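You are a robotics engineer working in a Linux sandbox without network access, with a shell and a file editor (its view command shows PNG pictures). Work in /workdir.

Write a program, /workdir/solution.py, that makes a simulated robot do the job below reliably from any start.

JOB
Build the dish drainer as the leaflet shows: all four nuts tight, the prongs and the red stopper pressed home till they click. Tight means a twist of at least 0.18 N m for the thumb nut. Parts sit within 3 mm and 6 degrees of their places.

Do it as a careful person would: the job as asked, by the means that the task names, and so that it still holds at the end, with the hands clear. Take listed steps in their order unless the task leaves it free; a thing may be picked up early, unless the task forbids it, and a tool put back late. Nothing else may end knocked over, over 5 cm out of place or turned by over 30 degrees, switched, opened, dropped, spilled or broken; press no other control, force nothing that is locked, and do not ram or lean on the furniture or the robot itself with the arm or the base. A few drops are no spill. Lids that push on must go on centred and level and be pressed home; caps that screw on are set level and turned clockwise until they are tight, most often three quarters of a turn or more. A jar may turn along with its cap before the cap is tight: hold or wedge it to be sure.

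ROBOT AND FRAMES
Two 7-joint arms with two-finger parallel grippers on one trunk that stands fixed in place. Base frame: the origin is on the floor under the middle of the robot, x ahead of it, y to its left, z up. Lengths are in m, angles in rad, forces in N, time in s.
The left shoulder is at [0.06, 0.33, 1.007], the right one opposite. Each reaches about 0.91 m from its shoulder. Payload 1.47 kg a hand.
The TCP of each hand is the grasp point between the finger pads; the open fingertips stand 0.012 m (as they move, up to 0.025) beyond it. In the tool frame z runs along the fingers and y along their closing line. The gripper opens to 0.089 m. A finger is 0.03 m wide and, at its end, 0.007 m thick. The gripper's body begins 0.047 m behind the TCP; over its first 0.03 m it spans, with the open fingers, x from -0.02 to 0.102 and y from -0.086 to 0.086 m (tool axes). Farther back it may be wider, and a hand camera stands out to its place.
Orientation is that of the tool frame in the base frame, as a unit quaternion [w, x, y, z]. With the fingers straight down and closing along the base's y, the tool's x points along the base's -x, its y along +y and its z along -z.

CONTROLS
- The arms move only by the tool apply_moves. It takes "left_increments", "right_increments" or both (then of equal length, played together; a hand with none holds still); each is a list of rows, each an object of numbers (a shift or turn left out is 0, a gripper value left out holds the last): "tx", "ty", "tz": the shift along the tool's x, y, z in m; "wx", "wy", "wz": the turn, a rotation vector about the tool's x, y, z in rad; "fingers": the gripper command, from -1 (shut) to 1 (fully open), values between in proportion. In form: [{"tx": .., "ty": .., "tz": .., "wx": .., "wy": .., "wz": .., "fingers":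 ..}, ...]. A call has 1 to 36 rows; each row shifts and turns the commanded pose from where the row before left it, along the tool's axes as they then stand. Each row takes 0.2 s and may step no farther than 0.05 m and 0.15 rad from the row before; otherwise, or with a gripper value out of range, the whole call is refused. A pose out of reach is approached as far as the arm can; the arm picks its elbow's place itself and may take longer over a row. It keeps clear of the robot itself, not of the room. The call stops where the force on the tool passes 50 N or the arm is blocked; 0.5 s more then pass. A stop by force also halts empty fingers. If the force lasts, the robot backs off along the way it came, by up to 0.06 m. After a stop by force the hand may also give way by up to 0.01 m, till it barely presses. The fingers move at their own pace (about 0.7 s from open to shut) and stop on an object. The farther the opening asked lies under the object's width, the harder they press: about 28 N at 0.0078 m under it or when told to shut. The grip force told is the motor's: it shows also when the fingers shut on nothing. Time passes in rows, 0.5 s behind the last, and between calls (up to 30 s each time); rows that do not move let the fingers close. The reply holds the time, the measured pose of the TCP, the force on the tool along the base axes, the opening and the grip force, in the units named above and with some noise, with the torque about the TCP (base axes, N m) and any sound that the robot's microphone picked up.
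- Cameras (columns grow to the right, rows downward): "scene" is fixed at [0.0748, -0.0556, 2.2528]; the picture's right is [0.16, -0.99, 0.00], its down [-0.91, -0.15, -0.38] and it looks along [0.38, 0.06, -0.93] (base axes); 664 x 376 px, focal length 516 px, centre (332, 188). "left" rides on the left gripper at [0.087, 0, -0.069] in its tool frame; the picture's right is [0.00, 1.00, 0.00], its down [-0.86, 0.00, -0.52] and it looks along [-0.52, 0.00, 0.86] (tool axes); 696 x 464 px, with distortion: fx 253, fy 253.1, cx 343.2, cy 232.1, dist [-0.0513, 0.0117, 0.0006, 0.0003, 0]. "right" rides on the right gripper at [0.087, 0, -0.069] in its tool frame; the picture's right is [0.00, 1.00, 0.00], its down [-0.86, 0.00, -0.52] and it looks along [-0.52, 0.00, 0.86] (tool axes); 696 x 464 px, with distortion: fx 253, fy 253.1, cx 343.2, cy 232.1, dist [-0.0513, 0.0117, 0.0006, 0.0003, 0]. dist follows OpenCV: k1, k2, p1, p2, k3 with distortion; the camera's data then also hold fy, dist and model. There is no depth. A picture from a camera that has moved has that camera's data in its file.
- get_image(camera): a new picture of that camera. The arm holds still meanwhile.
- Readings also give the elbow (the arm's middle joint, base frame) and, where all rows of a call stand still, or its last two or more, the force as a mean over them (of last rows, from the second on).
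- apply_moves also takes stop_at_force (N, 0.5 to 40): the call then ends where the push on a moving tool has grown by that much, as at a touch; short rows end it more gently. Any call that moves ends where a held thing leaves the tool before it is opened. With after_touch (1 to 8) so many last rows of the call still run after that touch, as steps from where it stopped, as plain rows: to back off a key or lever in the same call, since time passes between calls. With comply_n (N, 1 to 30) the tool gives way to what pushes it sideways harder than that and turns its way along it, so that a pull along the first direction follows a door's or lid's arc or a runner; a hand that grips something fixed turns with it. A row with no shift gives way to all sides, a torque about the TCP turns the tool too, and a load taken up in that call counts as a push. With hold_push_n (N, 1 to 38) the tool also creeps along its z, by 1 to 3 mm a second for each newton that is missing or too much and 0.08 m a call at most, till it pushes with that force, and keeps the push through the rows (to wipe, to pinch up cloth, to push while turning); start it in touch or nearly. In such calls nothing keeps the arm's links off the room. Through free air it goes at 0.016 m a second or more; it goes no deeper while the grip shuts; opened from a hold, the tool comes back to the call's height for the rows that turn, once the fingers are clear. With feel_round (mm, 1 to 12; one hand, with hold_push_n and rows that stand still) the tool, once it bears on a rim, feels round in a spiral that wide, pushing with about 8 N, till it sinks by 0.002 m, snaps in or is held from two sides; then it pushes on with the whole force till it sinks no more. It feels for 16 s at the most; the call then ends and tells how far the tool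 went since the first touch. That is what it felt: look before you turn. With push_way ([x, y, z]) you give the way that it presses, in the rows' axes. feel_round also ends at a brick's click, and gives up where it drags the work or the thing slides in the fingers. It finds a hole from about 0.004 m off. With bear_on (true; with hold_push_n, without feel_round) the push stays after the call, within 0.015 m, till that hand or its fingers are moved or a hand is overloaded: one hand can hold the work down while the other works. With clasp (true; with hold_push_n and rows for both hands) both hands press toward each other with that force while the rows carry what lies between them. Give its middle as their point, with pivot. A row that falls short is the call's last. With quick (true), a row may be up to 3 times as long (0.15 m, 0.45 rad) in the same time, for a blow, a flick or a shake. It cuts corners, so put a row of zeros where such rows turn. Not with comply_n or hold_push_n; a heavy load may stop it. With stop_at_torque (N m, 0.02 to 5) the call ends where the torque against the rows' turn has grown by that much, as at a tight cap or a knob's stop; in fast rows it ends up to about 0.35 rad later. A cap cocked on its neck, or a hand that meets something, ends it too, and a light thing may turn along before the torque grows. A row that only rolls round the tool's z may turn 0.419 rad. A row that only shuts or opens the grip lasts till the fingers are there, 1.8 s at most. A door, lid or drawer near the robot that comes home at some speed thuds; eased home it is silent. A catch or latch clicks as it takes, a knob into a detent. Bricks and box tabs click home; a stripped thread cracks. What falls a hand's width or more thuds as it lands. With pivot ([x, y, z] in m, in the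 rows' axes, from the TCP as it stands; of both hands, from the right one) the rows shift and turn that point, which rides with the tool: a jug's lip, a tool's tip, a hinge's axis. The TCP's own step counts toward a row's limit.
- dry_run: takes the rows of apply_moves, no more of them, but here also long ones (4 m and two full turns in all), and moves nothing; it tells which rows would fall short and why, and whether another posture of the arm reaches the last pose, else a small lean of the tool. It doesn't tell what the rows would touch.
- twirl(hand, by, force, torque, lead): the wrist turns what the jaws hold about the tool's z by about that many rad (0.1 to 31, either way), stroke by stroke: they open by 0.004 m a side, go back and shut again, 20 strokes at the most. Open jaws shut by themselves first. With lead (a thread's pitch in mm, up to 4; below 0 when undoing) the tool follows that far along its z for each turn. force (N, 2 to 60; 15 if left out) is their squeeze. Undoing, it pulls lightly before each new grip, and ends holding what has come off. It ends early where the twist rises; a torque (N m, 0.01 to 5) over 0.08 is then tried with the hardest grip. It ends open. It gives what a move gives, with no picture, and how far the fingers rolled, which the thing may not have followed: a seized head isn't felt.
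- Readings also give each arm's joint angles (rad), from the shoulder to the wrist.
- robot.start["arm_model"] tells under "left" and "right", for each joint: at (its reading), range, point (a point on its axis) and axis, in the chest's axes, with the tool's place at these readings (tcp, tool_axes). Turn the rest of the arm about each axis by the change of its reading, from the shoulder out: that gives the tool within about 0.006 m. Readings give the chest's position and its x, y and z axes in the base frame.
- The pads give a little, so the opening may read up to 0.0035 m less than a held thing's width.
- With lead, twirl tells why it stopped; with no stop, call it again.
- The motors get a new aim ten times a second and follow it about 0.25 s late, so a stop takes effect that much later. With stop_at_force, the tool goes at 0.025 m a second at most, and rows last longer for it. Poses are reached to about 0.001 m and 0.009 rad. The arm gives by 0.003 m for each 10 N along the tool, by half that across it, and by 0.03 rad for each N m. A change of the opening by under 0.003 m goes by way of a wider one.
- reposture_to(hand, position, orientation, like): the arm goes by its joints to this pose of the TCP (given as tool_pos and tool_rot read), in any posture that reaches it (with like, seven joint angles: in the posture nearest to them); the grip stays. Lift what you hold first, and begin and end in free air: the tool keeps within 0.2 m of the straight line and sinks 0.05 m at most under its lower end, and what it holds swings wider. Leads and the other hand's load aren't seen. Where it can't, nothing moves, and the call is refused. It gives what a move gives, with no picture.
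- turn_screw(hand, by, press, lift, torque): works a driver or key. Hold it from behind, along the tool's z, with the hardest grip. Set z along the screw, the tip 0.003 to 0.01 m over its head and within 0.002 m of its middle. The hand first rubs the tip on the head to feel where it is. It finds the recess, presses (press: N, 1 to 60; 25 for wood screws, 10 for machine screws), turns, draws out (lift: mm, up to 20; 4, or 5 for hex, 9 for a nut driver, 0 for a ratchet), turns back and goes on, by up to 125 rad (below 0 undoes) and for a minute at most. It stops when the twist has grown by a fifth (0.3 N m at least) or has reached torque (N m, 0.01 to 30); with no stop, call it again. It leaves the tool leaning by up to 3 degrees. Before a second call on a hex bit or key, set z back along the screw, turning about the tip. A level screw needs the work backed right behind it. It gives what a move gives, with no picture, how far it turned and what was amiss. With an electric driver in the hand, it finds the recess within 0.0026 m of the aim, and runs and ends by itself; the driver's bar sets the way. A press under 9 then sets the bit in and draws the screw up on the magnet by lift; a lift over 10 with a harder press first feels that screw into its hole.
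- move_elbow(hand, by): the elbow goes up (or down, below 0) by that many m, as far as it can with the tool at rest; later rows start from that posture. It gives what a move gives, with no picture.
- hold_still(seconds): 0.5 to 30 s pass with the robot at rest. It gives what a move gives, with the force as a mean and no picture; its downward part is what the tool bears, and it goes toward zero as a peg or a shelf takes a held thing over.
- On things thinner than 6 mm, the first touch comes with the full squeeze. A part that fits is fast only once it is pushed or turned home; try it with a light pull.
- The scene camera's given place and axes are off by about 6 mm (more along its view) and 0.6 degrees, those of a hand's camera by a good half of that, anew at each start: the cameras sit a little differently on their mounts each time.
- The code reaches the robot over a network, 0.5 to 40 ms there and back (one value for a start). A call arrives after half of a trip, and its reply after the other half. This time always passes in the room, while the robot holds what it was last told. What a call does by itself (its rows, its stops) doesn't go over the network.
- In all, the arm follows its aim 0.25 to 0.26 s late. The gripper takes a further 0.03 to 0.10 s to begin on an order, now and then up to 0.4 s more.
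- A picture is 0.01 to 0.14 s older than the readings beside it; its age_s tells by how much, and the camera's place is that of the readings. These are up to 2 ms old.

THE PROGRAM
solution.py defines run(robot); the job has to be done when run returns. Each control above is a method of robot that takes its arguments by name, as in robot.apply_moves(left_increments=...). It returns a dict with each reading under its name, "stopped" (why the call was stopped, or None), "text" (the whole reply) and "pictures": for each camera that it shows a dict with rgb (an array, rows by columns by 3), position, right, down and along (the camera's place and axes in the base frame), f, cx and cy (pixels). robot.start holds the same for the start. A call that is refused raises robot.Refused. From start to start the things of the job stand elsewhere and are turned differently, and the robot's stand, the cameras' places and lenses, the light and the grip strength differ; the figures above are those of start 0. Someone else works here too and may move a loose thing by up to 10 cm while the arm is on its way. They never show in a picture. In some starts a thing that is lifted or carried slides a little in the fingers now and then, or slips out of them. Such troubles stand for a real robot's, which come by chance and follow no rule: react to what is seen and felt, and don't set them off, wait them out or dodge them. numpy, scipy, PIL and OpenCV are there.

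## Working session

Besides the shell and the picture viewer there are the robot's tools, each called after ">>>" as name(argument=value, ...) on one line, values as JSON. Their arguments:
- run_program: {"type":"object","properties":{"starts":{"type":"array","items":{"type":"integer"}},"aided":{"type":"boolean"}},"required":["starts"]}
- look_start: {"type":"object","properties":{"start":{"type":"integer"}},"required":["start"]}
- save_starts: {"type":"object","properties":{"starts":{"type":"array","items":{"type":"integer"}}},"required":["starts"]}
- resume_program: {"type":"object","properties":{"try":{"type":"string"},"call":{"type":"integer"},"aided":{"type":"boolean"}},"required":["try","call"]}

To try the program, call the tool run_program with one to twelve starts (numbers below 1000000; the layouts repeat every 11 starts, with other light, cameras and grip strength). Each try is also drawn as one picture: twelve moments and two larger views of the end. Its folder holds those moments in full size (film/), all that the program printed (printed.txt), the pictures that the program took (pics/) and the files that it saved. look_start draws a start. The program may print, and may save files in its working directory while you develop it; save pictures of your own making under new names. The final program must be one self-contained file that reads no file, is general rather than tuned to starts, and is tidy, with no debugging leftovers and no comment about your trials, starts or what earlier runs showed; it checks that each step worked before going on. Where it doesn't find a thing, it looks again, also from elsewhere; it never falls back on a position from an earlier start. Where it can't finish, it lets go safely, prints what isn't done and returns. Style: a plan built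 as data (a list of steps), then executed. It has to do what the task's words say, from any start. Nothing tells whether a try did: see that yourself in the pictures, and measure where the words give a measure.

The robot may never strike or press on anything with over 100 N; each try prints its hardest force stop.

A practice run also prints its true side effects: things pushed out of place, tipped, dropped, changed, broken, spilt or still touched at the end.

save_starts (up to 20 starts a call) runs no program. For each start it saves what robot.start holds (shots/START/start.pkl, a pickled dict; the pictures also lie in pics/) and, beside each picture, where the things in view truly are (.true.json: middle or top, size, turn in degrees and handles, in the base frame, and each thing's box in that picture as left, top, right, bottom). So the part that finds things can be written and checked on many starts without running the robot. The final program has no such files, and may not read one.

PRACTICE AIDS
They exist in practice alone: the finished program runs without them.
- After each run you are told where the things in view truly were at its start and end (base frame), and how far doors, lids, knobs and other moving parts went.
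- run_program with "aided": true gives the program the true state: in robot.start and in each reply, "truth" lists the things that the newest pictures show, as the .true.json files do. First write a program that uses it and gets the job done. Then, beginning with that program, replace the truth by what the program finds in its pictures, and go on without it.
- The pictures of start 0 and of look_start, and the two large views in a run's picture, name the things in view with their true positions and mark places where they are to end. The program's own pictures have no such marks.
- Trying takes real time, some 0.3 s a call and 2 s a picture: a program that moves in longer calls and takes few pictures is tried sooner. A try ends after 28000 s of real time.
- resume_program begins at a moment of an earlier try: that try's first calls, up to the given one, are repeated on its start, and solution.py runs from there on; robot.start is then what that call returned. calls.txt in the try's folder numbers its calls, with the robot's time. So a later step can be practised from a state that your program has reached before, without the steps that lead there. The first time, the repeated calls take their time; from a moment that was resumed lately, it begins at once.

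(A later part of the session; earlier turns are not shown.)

```bash
cd /workdir; cat src/a_geom.py src/b_view.py src/c_parts.py
```

```text
"""Builds the dish drainer in the leaflet's order: rails, nuts, hoops, stopper, cups, prongs."""
from collections import Counter, namedtuple
from contextlib import suppress
from functools import lru_cache
from itertools import product

import cv2
import numpy as np
from scipy.ndimage import map_coordinates
from scipy.spatial.transform import Rotation

# ---------------------------------------------------------------------------- geometry
# A pose is a 4 x 4 matrix. Lengths are in m and angles in rad.

MM = 0.001
UP = np.array([0.0, 0.0, 1.0])
TABLE = 0.74


def pose(position=(0, 0, 0), rotvec=(0, 0, 0)):
    out = np.eye(4)
    out[:3, :3] = cv2.Rodrigues(np.array(rotvec, float))[0]
    out[:3, 3] = position
    return out


def shift(x=0.0, y=0.0, z=0.0):
    return pose((x, y, z))


def upright(position, yaw=0.0):
    return pose(position, (0, 0, yaw))


def spin(yaw):
    return pose(rotvec=(0, 0, yaw))


def inverse(frame):
    return np.linalg.inv(frame)


def apply(frame, points):
    return np.asarray(points, float) @ frame[:3, :3].T + frame[:3, 3]


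def rotvec_of(frame):
    return Rotation.from_matrix(frame[:3, :3]).as_rotvec()


def yaw_of(frame):
    return np.arctan2(frame[1, 0], frame[0, 0])


def tilt_of(frame):
    return np.arccos(np.clip(frame[2, 2], -1, 1))


def wrap(angle):
    return (angle + np.pi) % (2 * np.pi) - np.pi


def norm(vectors):
    return np.linalg.norm(vectors, axis=-1)


def unit(vectors):
    return vectors / np.maximum(norm(vectors), 1e-12)[..., None]


def circle(count):
    angles = np.linspace(0, 2 * np.pi, count, endpoint=False)
    return np.c_[np.cos(angles), np.sin(angles), np.zeros(count)]


def box(xs, ys, zs):
    return np.array([(x, y, z) for x in xs for y in ys for z in zs], float)


def nudged(frame, step):
    """The pose shifted by step[:3] and turned about its own origin by step[3:], along the base axes."""
    out = pose(rotvec=step[3:6]) @ frame
    out[:3, 3] = frame[:3, 3] + step[:3]
    return out


def difference(goal, start):
    """The step that nudged() needs to take start to goal."""
    return np.r_[goal[:3, 3] - start[:3, 3], rotvec_of(goal @ inverse(start))]


def tool_pose(position, yaw, lean=0.0):
    """Fingers down with the camera on the side yaw; lean swings the fingertips toward that side."""
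    return upright(position, yaw) @ pose(rotvec=(0, -lean, 0)) @ pose(rotvec=(np.pi, 0, 0))


# ---------------------------------------------------------------------------- the gripper's shape

FULLY_OPEN = 88.7 * MM
FINGER_HALF_WIDTH = 15.5 * MM


def fingertip(opening):
    """How far the fingertips stand beyond the TCP: they swing on links 55 mm long."""
    return np.sqrt(0.055 ** 2 - (opening / 2 - 0.0089) ** 2) - 0.0297


def finger_blocks(opening):
    """The corners of the fingers and of their links, in tool axes."""
    inner, tip, wide = opening / 2, fingertip(opening), (-FINGER_HALF_WIDTH, FINGER_HALF_WIDTH)
    end = box(wide, (inner, inner + 0.007), [tip])
    neck = box(wide, (inner, inner + 0.015), [tip - 0.008])
    root = box(wide, (inner, inner + 0.015), [tip - 0.037])
    knuckle = box(wide, (inner, inner + 0.036), [tip - 0.056])
    hinge = box(wide, (0.008, 0.075), [-0.06])
    faces = [end, neck, root, knuckle, hinge]
    return [np.vstack(pair) * [1, side, 1] for pair in zip(faces, faces[1:]) for side in (1, -1)]


# ---------------------------------------------------------------------------- pictures

CAMERA_IN_TOOL = np.array([[0, -0.8562, -0.5167, 0.0868],
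                           [1, 0, 0, 0],
                           [0, -0.5167, 0.8562, -0.0693],
                           [0, 0, 0, 1]])
WOOD = np.array([150.0, 105.0, 65.0], np.float32)


class Camera:
    """What is learnt about a hand camera: its offset from its stated place, and its colour balance."""

    def __init__(self):
        self.mount = np.eye(4)
        self.balance = np.ones(3, np.float32)


class View:
    """A picture from a hand camera."""

    def __init__(self, picture, camera, opening):
        self.raw = np.asarray(picture["rgb"])
        self.height, self.width = self.raw.shape[:2]
        axes = np.c_[picture["right"], picture["down"], picture["along"]]
        self.stated = pose(picture["position"], Rotation.from_matrix(axes).as_rotvec())
        self.lens = np.array([[picture["f"], 0, picture["cx"] - 0.5],
                              [0, picture.get("fy", picture["f"]), picture["cy"] - 0.5],
                              [0, 0, 1.0]])
        self.distortion = np.array(picture.get("dist", np.zeros(5)), float)
        self.camera, self.opening = camera, opening

    @property
    def rgb(self):
        return self.raw * self.camera.balance

    @property
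    def frame(self):
        return self.stated @ self.camera.mount

    @property
    def eye(self):
        return self.frame[:3, 3]

    @property
    def tool(self):
        return self.stated @ inverse(CAMERA_IN_TOOL)

    def project(self, points):
        local = apply(inverse(self.frame), points)
        depth = np.maximum(local[..., 2], 1e-3)
        x, y = local[..., 0] / depth, local[..., 1] / depth
        r2 = np.minimum(x * x + y * y, 5.0)
        k1, k2, p1, p2, k3 = self.distortion
        gain = 1 + r2 * (k1 + r2 * (k2 + r2 * k3)) + np.clip(2 * (p1 * y + p2 * x), -0.01, 0.01)
        return np.stack([(x * gain + p2 * r2) * self.lens[0, 0] + self.lens[0, 2],
                         (y * gain + p1 * r2) * self.lens[1, 1] + self.lens[1, 2]], -1)

    def clear(self, things=(), margin=4):
        """A mask of the pixels that neither the gripper nor any of these things cover."""
        mask = np.pad(np.ones((self.height - 4, self.width - 4), np.uint8), 2)
        mask[int(self.project(apply(self.tool, [0.033, 0, -0.047]))[1]):] = 0
        pieces = [apply(self.tool, block) for block in finger_blocks(self.opening)]
        for piece in pieces + [piece for thing in things for piece in thing.pieces]:
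            if ((piece - self.eye) @ self.frame[:3, 2]).min() > 5 * MM:
                hull = cv2.convexHull(self.project(piece).round().astype(np.int32))
                cv2.fillConvexPoly(mask, hull, 0)
                cv2.polylines(mask, [hull], True, 0, 2 * margin)
        return mask


class Grid:
    """Square cells over the table; a map on it has x along its columns and y along its rows."""

    def __init__(self, low, high, cell):
        self.low, self.cell = np.array(low[:2], float), cell
        self.size = 4 * np.ceil((np.array(high[:2]) - self.low) / (4 * cell)).astype(int)
        self.shape = tuple(self.size[::-1])

    def cells(self, points):
        return np.rint((np.asarray(points)[..., :2] - self.low) / self.cell).astype(np.int32)

    def points(self, cells, z):
        flat = self.low + self.cell * np.asarray(cells, float)
        return np.concatenate([flat, np.full(flat.shape[:-1] + (1,), z)], -1)

    def read(self, layer, points):
        cells = np.clip(self.cells(points), 0, self.size - 1)
        return layer[cells[..., 1], cells[..., 0]]

    def overhead(self, view, image, z):
        """The image laid flat on the plane at height z; it is zero where the view doesn't show that plane."""
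        points = self.points(np.dstack(np.meshgrid(*(np.arange(1.5, count, 4) for count in self.size))), z)
        pixels = cv2.resize(view.project(points).astype(np.float32), None, fx=4, fy=4)
        return cv2.remap(image, np.clip(pixels, -9, 9999), None, cv2.INTER_LINEAR)


def sample(image, pixels, order=1):
    return map_coordinates(image, [pixels[..., 1], pixels[..., 0]], order=order)


def hull_outline(view, pieces, spacing=2.5):
    """Points on the outline of a union of convex point sets, and their outward directions in the picture."""
    hulls = []
    for piece in pieces:
        pixels = view.project(piece)
        order = cv2.convexHull(pixels.astype(np.float32), returnPoints=False)[:, 0]
        along = np.roll(pixels[order], -1, 0) - pixels[order]
        hulls.append((piece[order], pixels[order], norm(along), unit(along)[:, ::-1] * [1, -1]))
    points, outward = [], []
    for index, (corners, _, lengths, normals) in enumerate(hulls):
        ends = np.cumsum(lengths)
        stations = np.linspace(0, ends[-1], int(np.clip(ends[-1] / spacing, 1, 200)), endpoint=False)
        side = np.searchsorted(ends, stations)
        rest = ((ends[side] - stations) / np.maximum(lengths[side], 1e-9))[:, None]
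        spots = corners[side] * rest + np.roll(corners, -1, 0)[side] * (1 - rest)
        probes = view.project(spots) + 1.5 * normals[side]
        keep = np.ones(len(spots), bool)
        for other, (_, pixels, _, others) in enumerate(hulls):
            if other != index:
                keep &= (probes @ others.T - (pixels * others).sum(1)).max(1) > 0
        points.append(spots[keep])
        outward.append(normals[side][keep])
    return np.vstack(points), np.vstack(outward)


def edge_outline(view, points, tangents, normals):
    """The same for given edges, each with its direction and its outward side in space."""
    pixels = view.project(points)
    across = unit(view.project(points + 1e-4 * tangents) - pixels)[:, ::-1] * [1, -1]
    side = np.sign(((view.project(points + 1e-4 * normals) - pixels) * across).sum(1))
    return points, across * side[:, None]


def find_edges(image, clear, pixels, outward, reach):
    """For each outline point: how far out (px) the image falls most steeply, how steeply, and whether it shows."""
    offsets = np.arange(-reach - 1.5, reach + 1.6, 0.5)
    probes = pixels[:, None] + offsets[:, None] * outward[:, None]
    profile, shown = sample(image, probes), sample(clear, probes, 0) > 0
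    shown, offsets = shown[:, :-4] & shown[:, 4:], offsets[2:-2]
    fall = (profile[:, :-4] - profile[:, 4:]) * shown
    peak = (fall[:, 1:-1] >= fall[:, :-2]) & (fall[:, 1:-1] >= fall[:, 2:]) & shown[:, :-2] & shown[:, 2:]
    best = 1 + np.argmax(fall[:, 1:-1] * peak * (1 - 0.5 * (offsets[1:-1] / reach) ** 2), 1)
    rows = np.arange(len(best))
    before, here, after = fall[rows, best - 1], fall[rows, best], fall[rows, best + 1]
    found = offsets[best] + 0.25 * np.clip((after - before) / np.maximum(2 * here - before - after, 1e-6), -1, 1)
    return found, np.where(peak[rows, best - 1], here, 0), shown[:, len(offsets) // 2]


# ---------------------------------------------------------------------------- the parts
# A part's frame has its origin in the middle of its foot and z up as it stands in the drainer.

SHALLOW_GRIPS = np.array([0, 3.5, 6, 10]) * MM


def chroma(rgb):
    return np.log((rgb[..., ::2] + 6) / (rgb[..., 1:2] + 6))


def likeness(rgb, colour, tolerance):
    """Near 1 where a pixel has the hue and saturation of colour, whatever its brightness."""
    return np.exp(-((chroma(rgb) - chroma(np.float32(colour))) ** 2).sum(-1) / (2 * tolerance ** 2))


def darkness(rgb, size):
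    """Near 1 on dark patches that are less than size pixels wide."""
    level = np.log(rgb[..., 0] + 10)
    return np.minimum(cv2.morphologyEx(level, cv2.MORPH_BLACKHAT, np.ones((size, size), np.uint8)), 1)


def paleness(rgb):
    """1 on grey or white, 0 on wood."""
    return np.clip((0.6 - np.log((rgb[..., 0] + 6) / (rgb[..., 2] + 6))) / 0.25, 0, 1)


def ring_edge(centre, radius, side=1):
    """Points, directions and normals along a level circle; the normals point in if side is -1."""
    spokes = circle(max(10, int(2 * np.pi * radius / (2.5 * MM))))
    return np.array([np.add(centre, radius * spokes), np.cross(UP, spokes), side * spokes])


def straight_edge(start, end, normal):
    points = np.linspace(start, end, int(norm(np.subtract(end, start)) / (4 * MM)))
    return np.array(np.broadcast_arrays(points, unit(points[1] - points[0]), np.array(normal, float)))


def placed_edges(view, frame, edges):
    return edge_outline(view, apply(frame, edges[0]), *(edges[1:] @ frame[:3, :3].T))


class Kind:
    """A kind of thing.

    pieces are convex point sets that make up its body, and period is the turn after which it looks the same. About its
    x axis it stands at one of the angles stands, and lies near one of falls after a fall. Along its outline the picture
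    drops in channel; evidence() is high at its inside probes and low at its outside ones. It meets its seat at the
    height entry, is in place once it is less than slack over it, and then sits near one of the poses slants. play is
    how exactly a grip fixes its pose; a small part shows too little of itself to be measured anew after it has slid."""

    period, cell, count, least_score, least_match, sure_match = 2 * np.pi, 2 * MM, 1, 0.25, 0.55, 0.65
    stands, perch, spread = (0.0,), 0.0, np.array([4 * MM, 4 * MM, 0, 0, 0, 0.05])
    leans, banks, offsets, rises = (0.0, 0.15, -0.15, 0.3, -0.3, 0.45, -0.45, 0.6), (0.0,), (0.0,), (0.0,)
    gap, slack, slants, press, clicks, small = 10 * MM, 3 * MM, [pose()], 12, False, False
    play = np.array([1.5 * MM, 0.7 * MM, 1 * MM, 0.005, 0.01, 0.003])

    def grips(self, fallen):
        """The ways to hold it: how awkward each is, and the tool's pose in the part's frame."""
        for lean, bank, offset, rise in product(self.leans, self.banks, self.offsets, self.rises):
            level = rise + max(self.grip_height, min(2.5 * MM + FINGER_HALF_WIDTH * abs(np.sin(lean)), 11 * MM))
            uncovered = max(level - offset * np.tan(lean) - self.grip_height, 0) if self.small else 0
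            if not self.small or self.grip_height + uncovered < 12 * MM + rise / 5:
                tips = pose((offset, 0, level), (bank, 0, 0)) @ tool_pose((0, 0, 0), 0, lean)
                yield (2.5 * abs(lean) + 0.4 * bool(offset) + 30 * abs(offset) + 100 * uncovered + (350 * rise) ** 2,
                       tips @ shift(z=self.grip_depth - fingertip(self.width)))

    def outlines(self, view, frame):
        return [(self.channel, *hull_outline(view, [apply(frame, piece) for piece in self.pieces]))]


class Base(Kind):
    name, cell, channel, least_match = "base", 4 * MM, (0, 0.3, 0.7), 0.5
    half = np.array([170, 120]) * MM
    floor, rim_top, post_top, stud_top, ring_top, drain_top, peg_top = np.array([8, 20, 20, 49, 17, 16, 21]) * MM
    studs = np.array([(-146, 82), (74, 82), (-146, -28), (74, -28)]) * MM
    rails = studs.reshape(2, 2, 2).mean(1)
    rings = np.array([(127, 72), (127, -10)]) * MM
    pegs = np.array([(40, -86), (-40, -86), (-120, -86)]) * MM
    drain = np.array([127, -86]) * MM

    def __init__(self):
        self.pieces = [box(*np.outer(self.half, (-1, 1)), (0, self.floor))]
        edges, inside, outside = [], [], []
        for out in circle(4):
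            along = np.cross(UP, out)
            middle = out * np.r_[self.half, 0] + self.rim_top * UP
            ends = middle + np.outer((-1, 1), along * np.r_[self.half, 0])
            short = ends + np.outer((20 * MM, -20 * MM), along)
            edges += [straight_edge(*short, out), straight_edge(*(short - 3 * MM * out), -out)]
            inside.append(np.linspace(*short, 7) - 10 * MM * out)
            outside.append(np.linspace(*short, 7) + 10 * MM * out)
            wall = np.vstack([ends, ends - 3 * MM * out])
            self.pieces.append(np.vstack([wall, wall * [1, 1, 0]]))
        rounds = [(ring, self.ring_top, 31.6, 28.1) for ring in self.rings] + [(self.drain, self.drain_top, 11.7, 8.1)]
        for centre, top, outer, inner in rounds:
            edges += [ring_edge((*centre, top), outer * MM), ring_edge((*centre, top), inner * MM, -1)]
        rounds += [(stud, top, radius, 0) for stud in self.studs for top, radius in ((self.post_top, 11), (self.stud_top, 3))]
        rounds += [(peg, self.peg_top, 3.5, 0) for peg in self.pegs]
        for centre, top, outer, _ in rounds:
            self.pieces.append(np.vstack([circle(16) * outer * MM + (*centre, z) for z in (0, top)]))
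        self.edges, self.inside, self.outside = np.hstack(edges), np.vstack(inside), np.vstack(outside)

    def evidence(self, rgb):
        return paleness(rgb)

    def outlines(self, view, frame):
        return [(self.channel, *placed_edges(view, frame, self.edges))]


class Leaflet(Kind):
    """Its origin is the middle of its lower edge, and it leans back toward +x."""

    name, cell, channel, least_score = "leaflet", 4 * MM, (0, 0, 1), 0.5
    half_width, length, slope = 0.21, 0.297, np.array([0.5, 0, 0.866])

    def __init__(self):
        rungs = [box([0], (-self.half_width, self.half_width), [0]) + rise * self.slope
                 for rise in np.linspace(0, self.length, 25)]
        self.pieces = [np.vstack(pair) for pair in zip(rungs, rungs[1:])]
        self.edges = np.hstack([straight_edge(*rungs[0], -self.slope),
                                straight_edge(rungs[0][0], rungs[12][0], (0, -1, 0)),
                                straight_edge(rungs[0][1], rungs[12][1], (0, 1, 0))])
        points, _, normals = self.edges[:, ::8]
        self.inside, self.outside = points - 14 * MM * normals, points + 14 * MM * normals

    def evidence(self, rgb):
        return paleness(rgb)

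    def outlines(self, view, frame):
        return [(self.channel, *placed_edges(view, frame, self.edges))]


class Rail(Kind):
    name, count, period, channel, least_score = "rail", 2, np.pi, (-1, 0, 0), 0.15
    length, width, height, entry, slack, grip_height, grip_depth = np.array([250, 22, 16, 29, 24, 3, 0]) * MM
    offsets, rises, press, falls = np.array([0, 30, -30, 60, -60]) * MM, SHALLOW_GRIPS, 0, (0.0,)
    holes, hole_radius = np.array([-75, -45, -15, 15, 45, 75]) * MM, 2.9 * MM

    def __init__(self):
        self.pieces = [box((-self.length / 2, self.length / 2), (-self.width / 2, self.width / 2), (0, self.height))]
        self.inside = box(np.r_[-110 * MM, self.holes, 110 * MM], [0], [self.height])
        self.outside = (self.inside[1:] + self.inside[:-1]) / 2
        self.edges = np.hstack([ring_edge(centre, self.hole_radius) for centre in self.inside])

    def evidence(self, rgb):
        return darkness(rgb, 17)

    def grips(self, fallen):
        if not fallen:
            return super().grips(fallen)
        edge = pose((0, -3 * MM, self.height / 2), (np.pi / 2, 0, 0))
        return [(2.5 * abs(lean), edge @ tool_pose((0, 0, 0), yaw, lean) @ shift(z=-fingertip(self.height)))
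                for yaw in (0, np.pi) for lean in self.leans[:5]]

    def outlines(self, view, frame):
        holes = [(self.channel, *placed_edges(view, frame, self.edges))] if frame[2, 2] > 0.7 else []
        return holes + BAR.outlines(view, frame)


class Bar(Kind):
    """A rail's body, which shows against anything pale however the rail lies."""

    name, channel, falls = "bar", (0.7, 0, -1), (0.0,)

    def __init__(self):
        self.pieces = Rail().pieces
        self.inside = box(np.linspace(-118, 118, 9), [0], [8]) * MM
        self.outside = np.vstack([box((-90, 0, 90), (-24, 24), [8]), box((-137, 137), [0], [8])]) * MM

    def evidence(self, rgb):
        return cv2.morphologyEx(likeness(rgb, WOOD, 0.3), cv2.MORPH_TOPHAT, np.ones((51, 51), np.uint8))


class Sockets(Kind):
    """The holes for the hoops in both rails, in the base's frame."""

    name, channel, spread = "sockets", Rail.channel, np.array([1 * MM, 1 * MM, 0, 0, 0, 0.005])

    def __init__(self):
        centres = box(Base.rails[0, 0] + Rail.holes, Base.rails[:, 1], [Base.post_top + Rail.height])
        self.edges = np.hstack([ring_edge(centre, Rail.hole_radius) for centre in centres])

    def outlines(self, view, frame):
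        return [(self.channel, *placed_edges(view, frame, self.edges))]


class Hoop(Kind):
    name, count, period, channel = "hoop", 6, np.pi, (-1, 0, 0)
    half_span, top, bend, width, height = np.array([55, 85.3, 25.5, 4.6, 87.6]) * MM
    entry, slack, gap, grip_height, grip_depth = np.array([13, 4, 7, 85.3, 12]) * MM
    leans, banks, press = (0.0, 0.15, -0.15, 0.3, 0.45, 0.6), (0.3, -0.3), 0
    play = np.array([1.5 * MM, 0.7 * MM, 1 * MM, 0.02, 0.01, 0.003])
    stands, perch, falls = (-0.06, 0.06), 0.7 * MM, (0.0, 0.5, 1.0, 1.4, np.pi / 2)
    spread = np.array([4 * MM, 4 * MM, 0, 0.04, 0, 0.05])
    slants = [pose((0, 7 * MM * tilt, 0), (tilt, 0, 0)) for tilt in np.linspace(-0.14, 0.14, 7)]

    def __init__(self):
        knee = np.array([self.half_span, 0, self.top - self.bend])
        arc = knee + self.bend * (circle(32)[:8, [0, 2, 1]] - [1, 0, 0])
        side = np.vstack([np.linspace([self.half_span, 0, 0], knee, 12, endpoint=False), arc,
                          np.linspace([self.half_span - self.bend, 0, self.top], [2.5 * MM, 0, self.top], 6)])
        self.wire = np.vstack([side, side[::-1] * [-1, 1, 1]])
        ball = np.vstack([np.eye(3), -np.eye(3)]) * self.width / 2
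        joints = self.wire[[0, 12, 15, 17, 20, 31, 34, 36, 39, 51]]
        self.pieces = [np.vstack([start + ball, end + ball]) for start, end in zip(joints, joints[1:])]
        self.inside = self.wire[[5, 11, 16, 20, 23, 28, 31, 35, 40, 46]]
        self.outside = np.vstack([self.inside[3:7] + (0, side * 10 * MM, 0) for side in (-1, 1)])

    def evidence(self, rgb):
        return darkness(rgb, 17)

    def outlines(self, view, frame):
        wire = apply(frame, self.wire[1:-1])
        along = unit(np.gradient(wire, axis=0))
        aside = unit(np.cross(along, wire - view.eye))
        return [(self.channel, *edge_outline(view, wire + side * self.width / 2, along, side)) for side in (aside, -aside)]


class Turned(Kind):
    """A round part, whose profiles give (height, radius) pairs in mm for each of its pieces."""

    period, offsets, falls = 0.0, np.array([0, 8, -8]) * MM, (0.0, 1.0, np.pi / 2)

    def __init__(self):
        self.pieces = [np.vstack([circle(32) * radius + z * UP for z, radius in profile]) * MM
                       for profile in self.profiles]
        spokes = np.vstack([circle(4) * 0.3 * self.width, [0, 0, 0]])
        self.inside = np.vstack([spokes + share * self.height * UP for share in (0.25, 0.9)])
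        self.outside = circle(12) * (np.vstack(self.pieces)[:, 0].max() + 9 * MM)

    def grips(self, fallen):
        if not fallen:
            return super().grips(fallen)
        waist = max(self.grip_height - self.grip_depth, 10 * MM) * UP
        return [(0.0, tool_pose(waist, 0, lean) @ shift(z=4 * MM * (abs(np.cos(lean)) < 0.4) - fingertip(self.width)))
                for lean in np.arange(-3, 3.1, 0.125)]

    def evidence(self, rgb):
        return likeness(rgb, self.colour, 0.1 + 0.25 * norm(chroma(np.float32(self.colour))))


class Nut(Turned):
    name, count, colour, channel, least_match, sure_match = "nut", 4, (38, 36, 35), (-1, 0, 0), 0.5, 0.75
    profiles = [[(0, 9), (4.3, 9)], [(4.3, 12.7), (16, 12.7)]]
    width, height, entry, slack, grip_height, grip_depth = np.array([26, 16, 13, 9.5, 3, 0]) * MM
    small, press, rises, stands, falls = True, 0, SHALLOW_GRIPS, (0.0, np.pi), (0.0, np.pi / 2, np.pi)
    slants = [shift(z=rise * MM) for rise in (0, 3, 6)]

    def evidence(self, rgb):
        return darkness(rgb, 91) * likeness(rgb, self.colour, 0.3)


class Stopper(Turned):
    name, colour, channel, least_match, sure_match = "stopper", (149, 43, 30), (0.5, -1, 0), 0.45, 0.85
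    profiles = [[(0, 7.5), (7, 7.5)], [(7, 12), (14, 12), (16, 11.6)]]
    width, height, entry, grip_height, grip_depth = np.array([24, 16, 7, 7.5, 0]) * MM
    small, clicks, rises, stands, falls = True, True, SHALLOW_GRIPS, (0.0, np.pi), (0.0, 0.95, np.pi / 2, np.pi)


class GreenCup(Turned):
    name, colour, channel = "green cup", (53, 73, 54), (-1, 1, 0)
    profiles = [[(0, 27), (88, 27)]]
    width, height, entry, slack, grip_height, grip_depth = np.array([54, 88, 9, 4, 68, 14]) * MM


class PinkCup(GreenCup):
    name, colour, channel = "pink cup", (110, 52, 53), (0.5, -1, 0.5)


class Prong(Turned):
    name, count, colour, channel, clicks = "prong", 3, (39, 62, 50), (-1, 0.5, 0.3), True
    profiles = [[(0, 14), (4, 14)], [(4, 7.5), (81, 6.6), (85, 4.8), (87, 1)]]
    width, height, entry, grip_height, grip_depth = np.array([15, 87, 13, 66, 14]) * MM


BASE, LEAFLET, BAR, SOCKETS = Base(), Leaflet(), Bar(), Sockets()
PARTS = RAIL, HOOP, GREEN_CUP, PINK_CUP, PRONG, STOPPER, NUT = \
    Rail(), Hoop(), GreenCup(), PinkCup(), Prong(), Stopper(), Nut()
RAIL_TOP = BASE.post_top + RAIL.height

# Each part's pose in the base's frame, in the leaflet's order.
SEATS = {kind: [upright((*place, height), np.pi / 2 * (kind is HOOP)) for place in places] for kind, places, height in [
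    (RAIL, BASE.rails, BASE.post_top),
    (NUT, BASE.studs, RAIL_TOP),
    (HOOP, [BASE.rails.mean(0) + (hole, 0) for hole in RAIL.holes], RAIL_TOP - HOOP.entry),
    (STOPPER, [BASE.drain], BASE.drain_top - STOPPER.entry),
    (GREEN_CUP, BASE.rings[:1], BASE.floor),
    (PINK_CUP, BASE.rings[1:], BASE.floor),
    (PRONG, BASE.pegs, BASE.floor)]}


class Thing:
    """A thing as last seen. match is the share of its outline that showed.

    Once it is built in, seat is its place and slant its pose there."""

    def __init__(self, kind, frame, score=0.0):
        self.kind, self.frame, self.score = kind, frame, score
        self.match, self.examined = 0.0, False
        self.seat, self.slant, self.tight = None, pose(), False

    @property
    def position(self):
        return self.frame[:3, 3]

    @property
    def middle(self):
        return apply(self.frame, self.kind.inside.mean(0))

    @property
    def fallen(self):
        return tilt_of(self.frame) > 0.35

    @property
    def pieces(self):
        return [apply(self.frame @ self.slant, piece) for piece in self.kind.pieces]

    @property
    def bottom(self):
        return np.vstack(self.pieces)[:, 2].min()

    @property
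    def footprint(self):
        return cv2.convexHull(np.vstack(self.pieces)[:, :2].astype(np.float32))[:, 0]

    def adopt(self, sighting):
        """Takes the pose of a new sighting, without swapping ends."""
        swapped = self.kind.period == np.pi and self.frame[:3, 0] @ sighting.frame[:3, 0] < 0
        self.frame, self.match = sighting.frame @ spin(np.pi * swapped), sighting.match

    def overlaps(self, other):
        shared = cv2.intersectConvexConvex(self.footprint / MM, other.footprint / MM)[0]
        smaller = min(cv2.contourArea(thing.footprint / MM) for thing in (self, other))
        return shared > 0.3 * smaller or norm(self.position - other.position) < 15 * MM
```

```bash
cd /workdir; cat src/d_vision.py src/e_world.py
```

```text
# ---------------------------------------------------------------------------- finding things

WORK_AREA = ((0.12, -0.8), (1.1, 0.8))
WIDE_REACHES = (8, 8, 6, 4, 3, 2, 2)
SEAT_SPREAD = np.array([1.5 * MM, 1.5 * MM, 1 * MM, 0.03, 0.03, 0.01])
FALLEN_SPREAD = np.array([4 * MM, 4 * MM, 4 * MM, 0.15, 0.15, 0.15])
MOUNT_SPREAD = np.array([3 * MM, 3 * MM, 5 * MM, 0.005, 0.005, 0.005])


def balance_colours(camera, views):
    """Scales the colours so that the table top looks the same in any light."""
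    samples = np.vstack([Grid(view.eye - 0.3, view.eye + 0.3, 6 * MM)
                        .overhead(view, view.raw * view.clear()[..., None], TABLE).reshape(-1, 3) for view in views])
    samples = samples[samples.min(1) > 15].astype(np.float32)
    warmth = np.log(samples[:, 0] / samples[:, 2])
    typical = np.percentile(warmth, 85)
    for _ in range(5):
        wooden = np.abs(warmth - typical) < 0.15
        typical = np.median(warmth[wooden])
    camera.balance = WOOD / np.median(samples[wooden], 0)


def slopes(view, points, outward, about):
    """How far out (px) each outline point goes for a unit shift or turn along the axes of the frame about."""
    axes, arms = about[:3, :3].T, points - about[:3, 3]
    motions = np.concatenate([np.broadcast_to(axes[:, None], (3,) + arms.shape), np.cross(axes[:, None], arms)])
    return ((view.project(points + 1e-5 * motions) - view.project(points)) * outward).sum(2).T / 1e-5


def fit(thing, views, spread=None, about=None, reaches=(6, 5, 4, 3, 2, 2), hidden_by=(), cameras=()):
    """Moves a thing until its outline lies on edges, and notes in thing.match how much of it does where it is lit.

    spread is how far it may be expected to shift and turn along the axes of the frame about. The mounts of the
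    given cameras are corrected along with it."""
    spread = thing.kind.spread if spread is None else spread
    about = upright(thing.position, yaw_of(thing.frame)) if about is None else about
    relative, masks, images = inverse(about) @ thing.frame, [view.clear(hidden_by) for view in views], {}
    scale = np.concatenate([spread] + [MOUNT_SPREAD] * len(cameras))
    state = np.concatenate([np.zeros(6)] + [difference(camera.mount, np.eye(4)) / MOUNT_SPREAD for camera in cameras])
    for reach in reaches:
        stiffness, pull, matched, counted = np.eye(len(state)), -state, 0, 0
        for view, mask in zip(views, masks):
            outlines = thing.kind.outlines(view, thing.frame)
            for channel, points, outward in outlines:
                if (view, channel) not in images:
                    images[view, channel] = view.rgb @ np.float32(channel)
                pixels = view.project(points)
                found, fall, shown = find_edges(images[view, channel], mask, pixels, outward, reach)
                rows = np.zeros((len(points), len(state)))
                rows[:, :6] = slopes(view, points, outward, about)
                if view.camera in cameras:
                    first = 6 + 6 * cameras.index(view.camera)
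                    rows[:, first:first + 6] = -slopes(view, points, outward, view.frame)
                rows *= scale
                weights = shown * np.clip(fall / 20, 0, 1) ** 2 / (1 + (4 * found / reach) ** 2)
                stiffness, pull = stiffness + rows.T * weights @ rows, pull + rows.T @ (weights * found)
                if channel == outlines[0][0]:
                    tolerance = max(1.0, 0.2 / norm(view.eye - points.mean(0)))
                    hits = shown * (fall > 6) * np.clip(1.5 - np.abs(found) / tolerance, 0, 1)
                    lit = shown & (sample(view.raw[..., 0], pixels + 4 * outward) * view.camera.balance[0] > 40)
                    matched, counted = matched + hits.sum(), counted + np.maximum(hits, lit).sum()
        state = state + np.linalg.solve(stiffness, pull)
        steps = [pose(step[:3], step[3:]) for step in (state * scale).reshape(-1, 6)]
        thing.frame = about @ steps[0] @ relative
        for camera, step in zip(cameras, steps[1:]):
            camera.mount = step
    thing.match = matched / max(counted, 15)
    return thing


def sighted(thing, views):
    """The thing as the views show it, close to where it was."""
    return fit(Thing(thing.kind, thing.frame), views, 0.4 * thing.kind.spread)


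def shows_seated(thing, view):
    """Whether the view shows a part in its seat; if so, notes how it sits there."""
    sightings = []
    for slant in [pose()] if thing.tight else thing.kind.slants:
        wanted = Thing(thing.kind, thing.frame @ slant)
        sighting = fit(Thing(thing.kind, wanted.frame), [view], SEAT_SPREAD)
        if sighting.match > 0.5 and norm(sighting.middle - wanted.middle) < 3 * MM \
                and tilt_of(inverse(wanted.frame) @ sighting.frame) < 0.06:
            sightings.append(sighting)
    if sightings:
        thing.slant = inverse(thing.frame) @ max(sightings, key=lambda sighting: sighting.match).frame
    return bool(sightings)


def evidence_maps(kind, views, grid, heights, hidden_by=()):
    """For each height, a map of how much its points look like the kind, going by all the views together."""
    images = []
    for view in views:
        shown = view.clear(hidden_by).astype(np.float32)
        images.append(np.dstack([kind.evidence(view.rgb) * shown, shown]).astype(np.float32))
    for z in heights:
        total, seen = cv2.split(sum(grid.overhead(view, image, z) for view, image in zip(views, images)))
        yield cv2.GaussianBlur(total / np.maximum(seen, 1.5), (0, 0), 0.7)


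def sweep(kind, views, area, floor, count, tilt=0.0):
    """The likeliest things of a kind that stand within the area."""
    stance = pose(rotvec=(tilt, 0, 0))
    stance[2, 3] = kind.perch - Thing(kind, stance).bottom
    probes = apply(stance, np.vstack([kind.inside, kind.outside]))
    signs = np.r_[np.full(len(kind.inside), 1 / len(kind.inside)), np.full(len(kind.outside), -1 / len(kind.outside))]
    margin = int(norm(probes[:, :2]).max() / kind.cell) + 2
    grid = Grid(np.subtract(area[0], margin * kind.cell), np.add(area[1], margin * kind.cell), kind.cell)
    heights, levels = np.unique(np.rint(probes[:, 2] / kind.cell), return_inverse=True)
    layers = list(evidence_maps(kind, views, grid, floor + heights * kind.cell))
    yaws = np.linspace(0, kind.period, 1 + int(kind.period * margin / 2), endpoint=False)
    rows, columns = np.subtract(grid.shape, 2 * margin)
    peaks = []
    for yaw in yaws:
        score = np.zeros((rows, columns), np.float32)
        offsets = margin + np.rint(apply(spin(yaw), probes)[:, :2] / kind.cell).astype(int)
        for (u, v), level, sign in zip(offsets, levels, signs):
            score = cv2.scaleAdd(layers[level][v:v + rows, u:u + columns], sign, score)
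        tops = np.argwhere((score > kind.least_score) & (score >= cv2.dilate(score, np.ones((7, 7), np.uint8))))
        peaks += [(score[v, u], u + margin, v + margin, yaw) for v, u in tops]
    chosen = []
    for score, u, v, yaw in sorted(peaks, reverse=True)[:1500]:
        thing = Thing(kind, upright(grid.points((u, v), floor), yaw) @ stance, score)
        if all(norm(thing.position - other.position) > 6 * kind.cell or 0.4 < abs(yaw - turn) < kind.period - 0.4
               for other, turn in chosen) and sum(thing.overlaps(other) for other, _ in chosen) < 2:
            chosen.append((thing, yaw))
        if len(chosen) == count:
            break
    return [thing for thing, _ in chosen]


def hunt(kind, views, area, hidden_by):
    """The same for things that may lie any way: random poses, the best of which are varied again and again."""
    random, grid, middle = np.random.default_rng(0), Grid(*area, 3 * MM), kind.inside.mean(0)
    volume = np.array(list(evidence_maps(kind, views, grid, TABLE + grid.cell * np.arange(40), hidden_by))).T

    def rate(centres, turns):
        inside, outside = (map_coordinates(volume, (centres[:, None] + (probes - middle) @ turns.inv().as_matrix()).T
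                                           / grid.cell, order=1) for probes in (kind.inside, kind.outside))
        return inside.mean(0) - 0.5 * inside.std(0) - outside.mean(0)

    trials, odds = 150000, volume.ravel().astype(float) ** 6 + 1e-12
    cells = np.transpose(np.unravel_index(random.choice(volume.size, trials, p=odds / odds.sum()), volume.shape))
    angles = np.c_[random.choice(kind.falls, trials), np.zeros(trials), random.uniform(0, 2 * np.pi, trials)]
    turns = Rotation.from_euler("xyz", random.normal(angles, 0.15))
    centres = grid.cell * cells - turns.apply(random.choice(kind.inside, trials) - middle)
    scores = rate(centres, turns)
    for size in np.geomspace(20000, 1000, 24).astype(int):
        best = np.argsort(-scores)[:size]
        centres, turns, scores = centres[best], turns[best], scores[best]
        steps = random.normal(0, 1.2 * MM, (2, size, 3))
        steps[1] /= norm(kind.inside - middle).max()
        steps *= (rate(centres + steps[0], Rotation.from_rotvec(steps[1]) * turns) > scores)[:, None]
        centres, turns = centres + steps[0], Rotation.from_rotvec(steps[1]) * turns
        scores = rate(centres, turns)
    chosen = []
    for index in np.argsort(-scores):
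        frame = pose(centres[index] + (*grid.low, TABLE), turns[index].as_rotvec()) @ shift(*-middle)
        thing = Thing(kind, frame, scores[index])
        if thing.score > kind.least_score and all(norm(thing.middle - other.middle) > 15 * MM or not kind.small
                                                  and frame[:3, 2] @ other.frame[:3, 2] < 0.9 for other in chosen):
            chosen.append(thing)
    if not kind.small:
        return chosen[:30]
    return [Thing(kind, upright(thing.middle, yaw) @ pose(rotvec=(tilt, 0, 0)) @ shift(*-middle), thing.score)
            for thing in chosen[:4] for tilt in kind.falls for yaw in np.arange(8 if tilt % np.pi else 1) * np.pi / 4]


def hunt_rails(views, area, hidden_by):
    """The same for rails, going by their bodies; each gets its holes on the wide face that looks the more dotted."""
    def rolled(kind, thing, angle):
        middle = shift(z=RAIL.height / 2)
        return Thing(kind, thing.frame @ middle @ pose(rotvec=(angle, 0, 0)) @ inverse(middle), thing.score)

    def dots(rail):
        contrasts = [0.0]
        for view in nearest_views(rail, views, 8):
            if unit(view.eye - rail.middle) @ rail.frame[:3, 2] > 0.3:
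                image = RAIL.evidence(view.rgb) * view.clear()
                holes, wood = (sample(image, view.project(apply(rail.frame, probes))) for probes in (RAIL.inside, RAIL.outside))
                contrasts.append(np.median(holes) - np.median(wood) - 0.1)
        return sum(contrasts)

    rails = []
    for guess in hunt(BAR, views, area, hidden_by)[:6]:
        bar = max((fit(rolled(BAR, guess, angle), nearest_views(guess, views, 8), FALLEN_SPREAD, upright(guess.middle), WIDE_REACHES)
                   for angle in (0, np.pi / 2)), key=lambda option: option.match)
        rails.append(max((rolled(RAIL, bar, angle) for angle in (0, np.pi)), key=dots))
    return rails


def nearest_views(thing, views, count=5):
    probes = apply(thing.frame, thing.kind.inside)
    showing = [view for view in views if sample(view.clear(), view.project(probes), 0).mean() > 0.4]
    return sorted(showing, key=lambda view: norm(view.eye - thing.position))[:count]


# ---------------------------------------------------------------------------- what stands on the table

TRAY_FLOOR, TRAY_RIM, HOLDER_TOP = TABLE + np.array([4, 12.5, 26]) * MM
MARGINS = np.array([0, 2, 4, 8, 14]) * MM


def disc(radius):
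    return cv2.getStructuringElement(cv2.MORPH_ELLIPSE, (2 * int(round(radius)) + 1,) * 2)


def patches(mask, width):
    """The outlines of the patches in a mask that are at least so many cells wide."""
    mask = cv2.morphologyEx(mask.astype(np.uint8), cv2.MORPH_OPEN, np.ones((width, width), np.uint8))
    return [outline[:, 0] for outline in cv2.findContours(mask, cv2.RETR_EXTERNAL, cv2.CHAIN_APPROX_NONE)[0]]


def around(point, distance):
    return point[:2] - distance, point[:2] + distance


def distinct(candidates, others=()):
    """The clearest of the candidates that overlap neither each other nor the others."""
    found = []
    for thing in sorted(candidates, key=lambda candidate: -candidate.match * min(candidate.score, 0.7) ** 0.3):
        if thing.match > thing.kind.least_match and not any(thing.overlaps(other) for other in [*others, *found]):
            found.append(thing)
    return found


class World:
    """The things that have been seen, and maps of the table: floor bears things, ground adds rims and walls."""

    def __init__(self):
        self.grid = Grid((0.0, -0.9), (1.2, 0.9), 2 * MM)
        self.base, self.leaflet, self.parts = None, None, []
        self.table = np.ones(self.grid.shape, np.uint8)
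        self.floor = np.full(self.grid.shape, (TABLE + TRAY_FLOOR) / 2, np.float32)
        self.ground = self.floor.copy()

    @property
    def things(self):
        return [thing for thing in (self.base, self.leaflet) if thing] + self.parts

    @property
    def wall(self):
        """The y of the table's right edge, where the wall is."""
        return self.grid.low[1] + self.grid.cell * self.table.any(1).argmax()

    def loose(self, kind):
        return [thing for thing in self.parts if thing.kind is kind and thing.seat is None]

    def missing(self, kind):
        return kind.count - sum(thing.kind is kind for thing in self.parts)

    def seated(self, seat):
        return next((thing for thing in self.parts if thing.seat is seat), None)

    def move_base(self, frame):
        self.base.frame = frame
        for thing in self.parts:
            if thing.seat is not None:
                thing.frame = frame @ thing.seat

    def floor_at(self, point):
        if np.all(np.abs(apply(inverse(self.base.frame), point)[:2]) < BASE.half):
            return TABLE + BASE.floor
        return float(self.grid.read(self.floor, point))

    def behind_leaflet(self, point):
        x, y, _ = apply(inverse(self.leaflet.frame), point)
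        return x > 0 and abs(y) < LEAFLET.half_width

    def paint(self, layer, points, value):
        cells = ((points[:, :2] - self.grid.low) / self.grid.cell * 16).round().astype(np.int32)
        cv2.fillConvexPoly(layer, cv2.convexHull(cells), float(value), shift=4)

    def note_bump(self, points):
        """Raises the ground under points that have met something unseen."""
        layer = np.zeros_like(self.ground)
        self.paint(layer, points, points[:, 2].min())
        self.ground = np.maximum(self.ground, layer)

    def map_table(self, views):
        """Tells the table from the trays on it and the space around it, by where wood shows."""
        layers = []
        for view in views:
            rgb, clear = view.rgb, view.clear(self.things, 3)
            wood = (likeness(rgb, WOOD, 0.16) > 0.5) & (rgb[..., 0] > 50)
            layers.append(self.grid.overhead(view, np.dstack([wood * clear, clear]).astype(np.float32), TRAY_RIM))
        wooden, seen = cv2.split(sum(layers))
        bare = patches(wooden > np.maximum(0.7 * seen, 1.5), 9)
        middle = self.grid.cells(self.base.position)
        corners = np.vstack([patch for patch in bare if norm(patch - middle).min() * self.grid.cell < 0.58])
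        self.table[:] = 0
        cv2.fillConvexPoly(self.table, cv2.boxPoints(cv2.minAreaRect(corners)).round().astype(np.int32), 1)
        distances = [cv2.distanceTransform(1 - known.astype(np.uint8), cv2.DIST_L2, 3)
                     for known in (wooden > 0.9, (wooden <= 0.9) & (seen > 1.5))]
        covered, trays = (distances[1] < distances[0]) * self.table, np.zeros_like(self.table)
        for thing in (self.base, self.leaflet):
            self.paint(covered, 1.05 * thing.footprint - 0.05 * thing.footprint.mean(0), 0)
        for patch in patches(covered, 45):
            if not self.behind_leaflet(self.grid.points(patch.mean(0), TABLE)):
                cv2.fillConvexPoly(trays, cv2.convexHull(patch), 1)
        self.floor[:] = np.where(cv2.erode(trays, disc(4)), TRAY_FLOOR, TABLE)
        self.ground[:] = np.where(trays > cv2.erode(trays, disc(2)), TRAY_RIM, self.floor)
        for hoop in self.loose(HOOP):
            for foot in HOOP.wire[[0, -1]]:
                self.paint(self.ground, apply(hoop.frame, foot + box((-11, 11), (-22, 22), [0]) * MM), HOLDER_TOP)
        rows = np.flatnonzero(self.table.any(1))
        self.ground[:rows[0] + 20] = self.ground[rows[-1] + 20:] = TABLE + 1

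    def heights(self, without=()):
        """A map of how high everything but these things reaches."""
        layer = np.zeros_like(self.ground)
        pieces = [piece for thing in self.things if thing not in without for piece in thing.pieces]
        for piece in sorted(pieces, key=lambda points: points[:, 2].max()):
            self.paint(layer, piece, piece[:, 2].max())
        return np.maximum(layer, self.ground)

    def obstacles(self, without=()):
        """That map, widened by each of the MARGINS in turn."""
        layer = self.heights(without)
        return np.dstack([cv2.dilate(layer, disc(margin / self.grid.cell)) for margin in MARGINS])

    def room(self, obstacles, points):
        """How many of the MARGINS these points keep; 0 means that they touch something."""
        return int(np.all(points[:, 2:] > self.grid.read(obstacles, points), 0).sum())

    def plausible(self, thing):
        return (self.grid.read(self.table, thing.footprint).any() and not self.behind_leaflet(thing.position)
                and (thing.kind is not NUT or norm(apply(inverse(self.base.frame), thing.middle)[:2] - BASE.drain) > 15 * MM))

    def spot(self, kind, views, area, wanted):
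        """The loose things of a kind that the views show within the area, the clearest first.

        A free pose always fits a little better than a standing one, so it has to win by a margin."""
        others = [thing for thing in self.parts if thing.seat is not None or (thing.kind is not kind and thing.match)]
        standing = [thing for tilt, floor in product(kind.stands, (TABLE, TRAY_FLOOR))
                    for thing in sweep(kind, views, area, floor, kind.count + 5, tilt)]
        for thing in filter(self.plausible, standing):
            thing.frame[2, 3] += self.floor_at(thing.position) + kind.perch - thing.bottom
            fit(thing, nearest_views(thing, views), reaches=WIDE_REACHES)
        found = distinct(standing, others)
        sure = [thing for thing in found if thing.match > kind.sure_match]
        if len(sure) < wanted:
            fallen = hunt(kind, views, area, others + sure)
            fallen += hunt_rails(views, area, others + sure) if kind is RAIL else []
            for thing in filter(self.plausible, fallen):
                fit(thing, nearest_views(thing, views), FALLEN_SPREAD, upright(thing.middle), WIDE_REACHES)
                sunk, level = thing.bottom < TABLE - 3 * MM, abs(thing.frame[2, 2]) > 0.94
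                thing.match -= 1 if sunk else 0.04 if kind is RAIL and not thing.fallen else 0.2 if level else 0.1
            found = sure + distinct([thing for thing in found + fallen
                                     if all(norm(thing.middle - other.middle) > 12 * MM for other in others + sure)])
        return found[:kind.count]

    def check_seats(self, views):
        """Finds missing parts that have settled into their seats by themselves."""
        for kind, seats in SEATS.items():
            for seat in seats:
                thing = Thing(kind, self.base.frame @ seat)
                if self.missing(kind) and not kind.clicks and not self.seated(seat) \
                        and sum(shows_seated(thing, view) for view in views) > len(views) / 2:
                    thing.seat = seat
                    self.parts.append(thing)

    def update(self, views, area, kinds=PARTS):
        """Brings the loose parts within the area up to date. One that doesn't show keeps its place, with no match."""
        nearby = [thing for thing in self.parts if np.all((area[0] < thing.middle[:2]) & (thing.middle[:2] < area[1]))]
        for thing in nearby:
            if thing.seat is None and sighted(thing, nearest_views(thing, views)).match < thing.kind.least_match:
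                thing.match = 0.0
        for kind in kinds:
            known, missing = self.loose(kind), self.missing(kind)
            if not missing and all(thing.match for thing in known):
                continue
            lost = [thing for thing in known if not thing.match or thing in nearby]
            for thing in lost:
                thing.match = 0.0
            strangers = []
            for new in self.spot(kind, views, area, missing + len(lost)):
                old = next((thing for thing in known if norm(thing.middle - new.middle) < 12 * MM), None)
                if old:
                    old.adopt(new)
                else:
                    strangers.append(new)
            for new in strangers:
                lost = [thing for thing in lost if not thing.match]
                if missing:
                    self.parts.append(new)
                    missing -= 1
                elif lost:
                    min(lost, key=lambda thing: norm(thing.position - new.position)).adopt(new)
```

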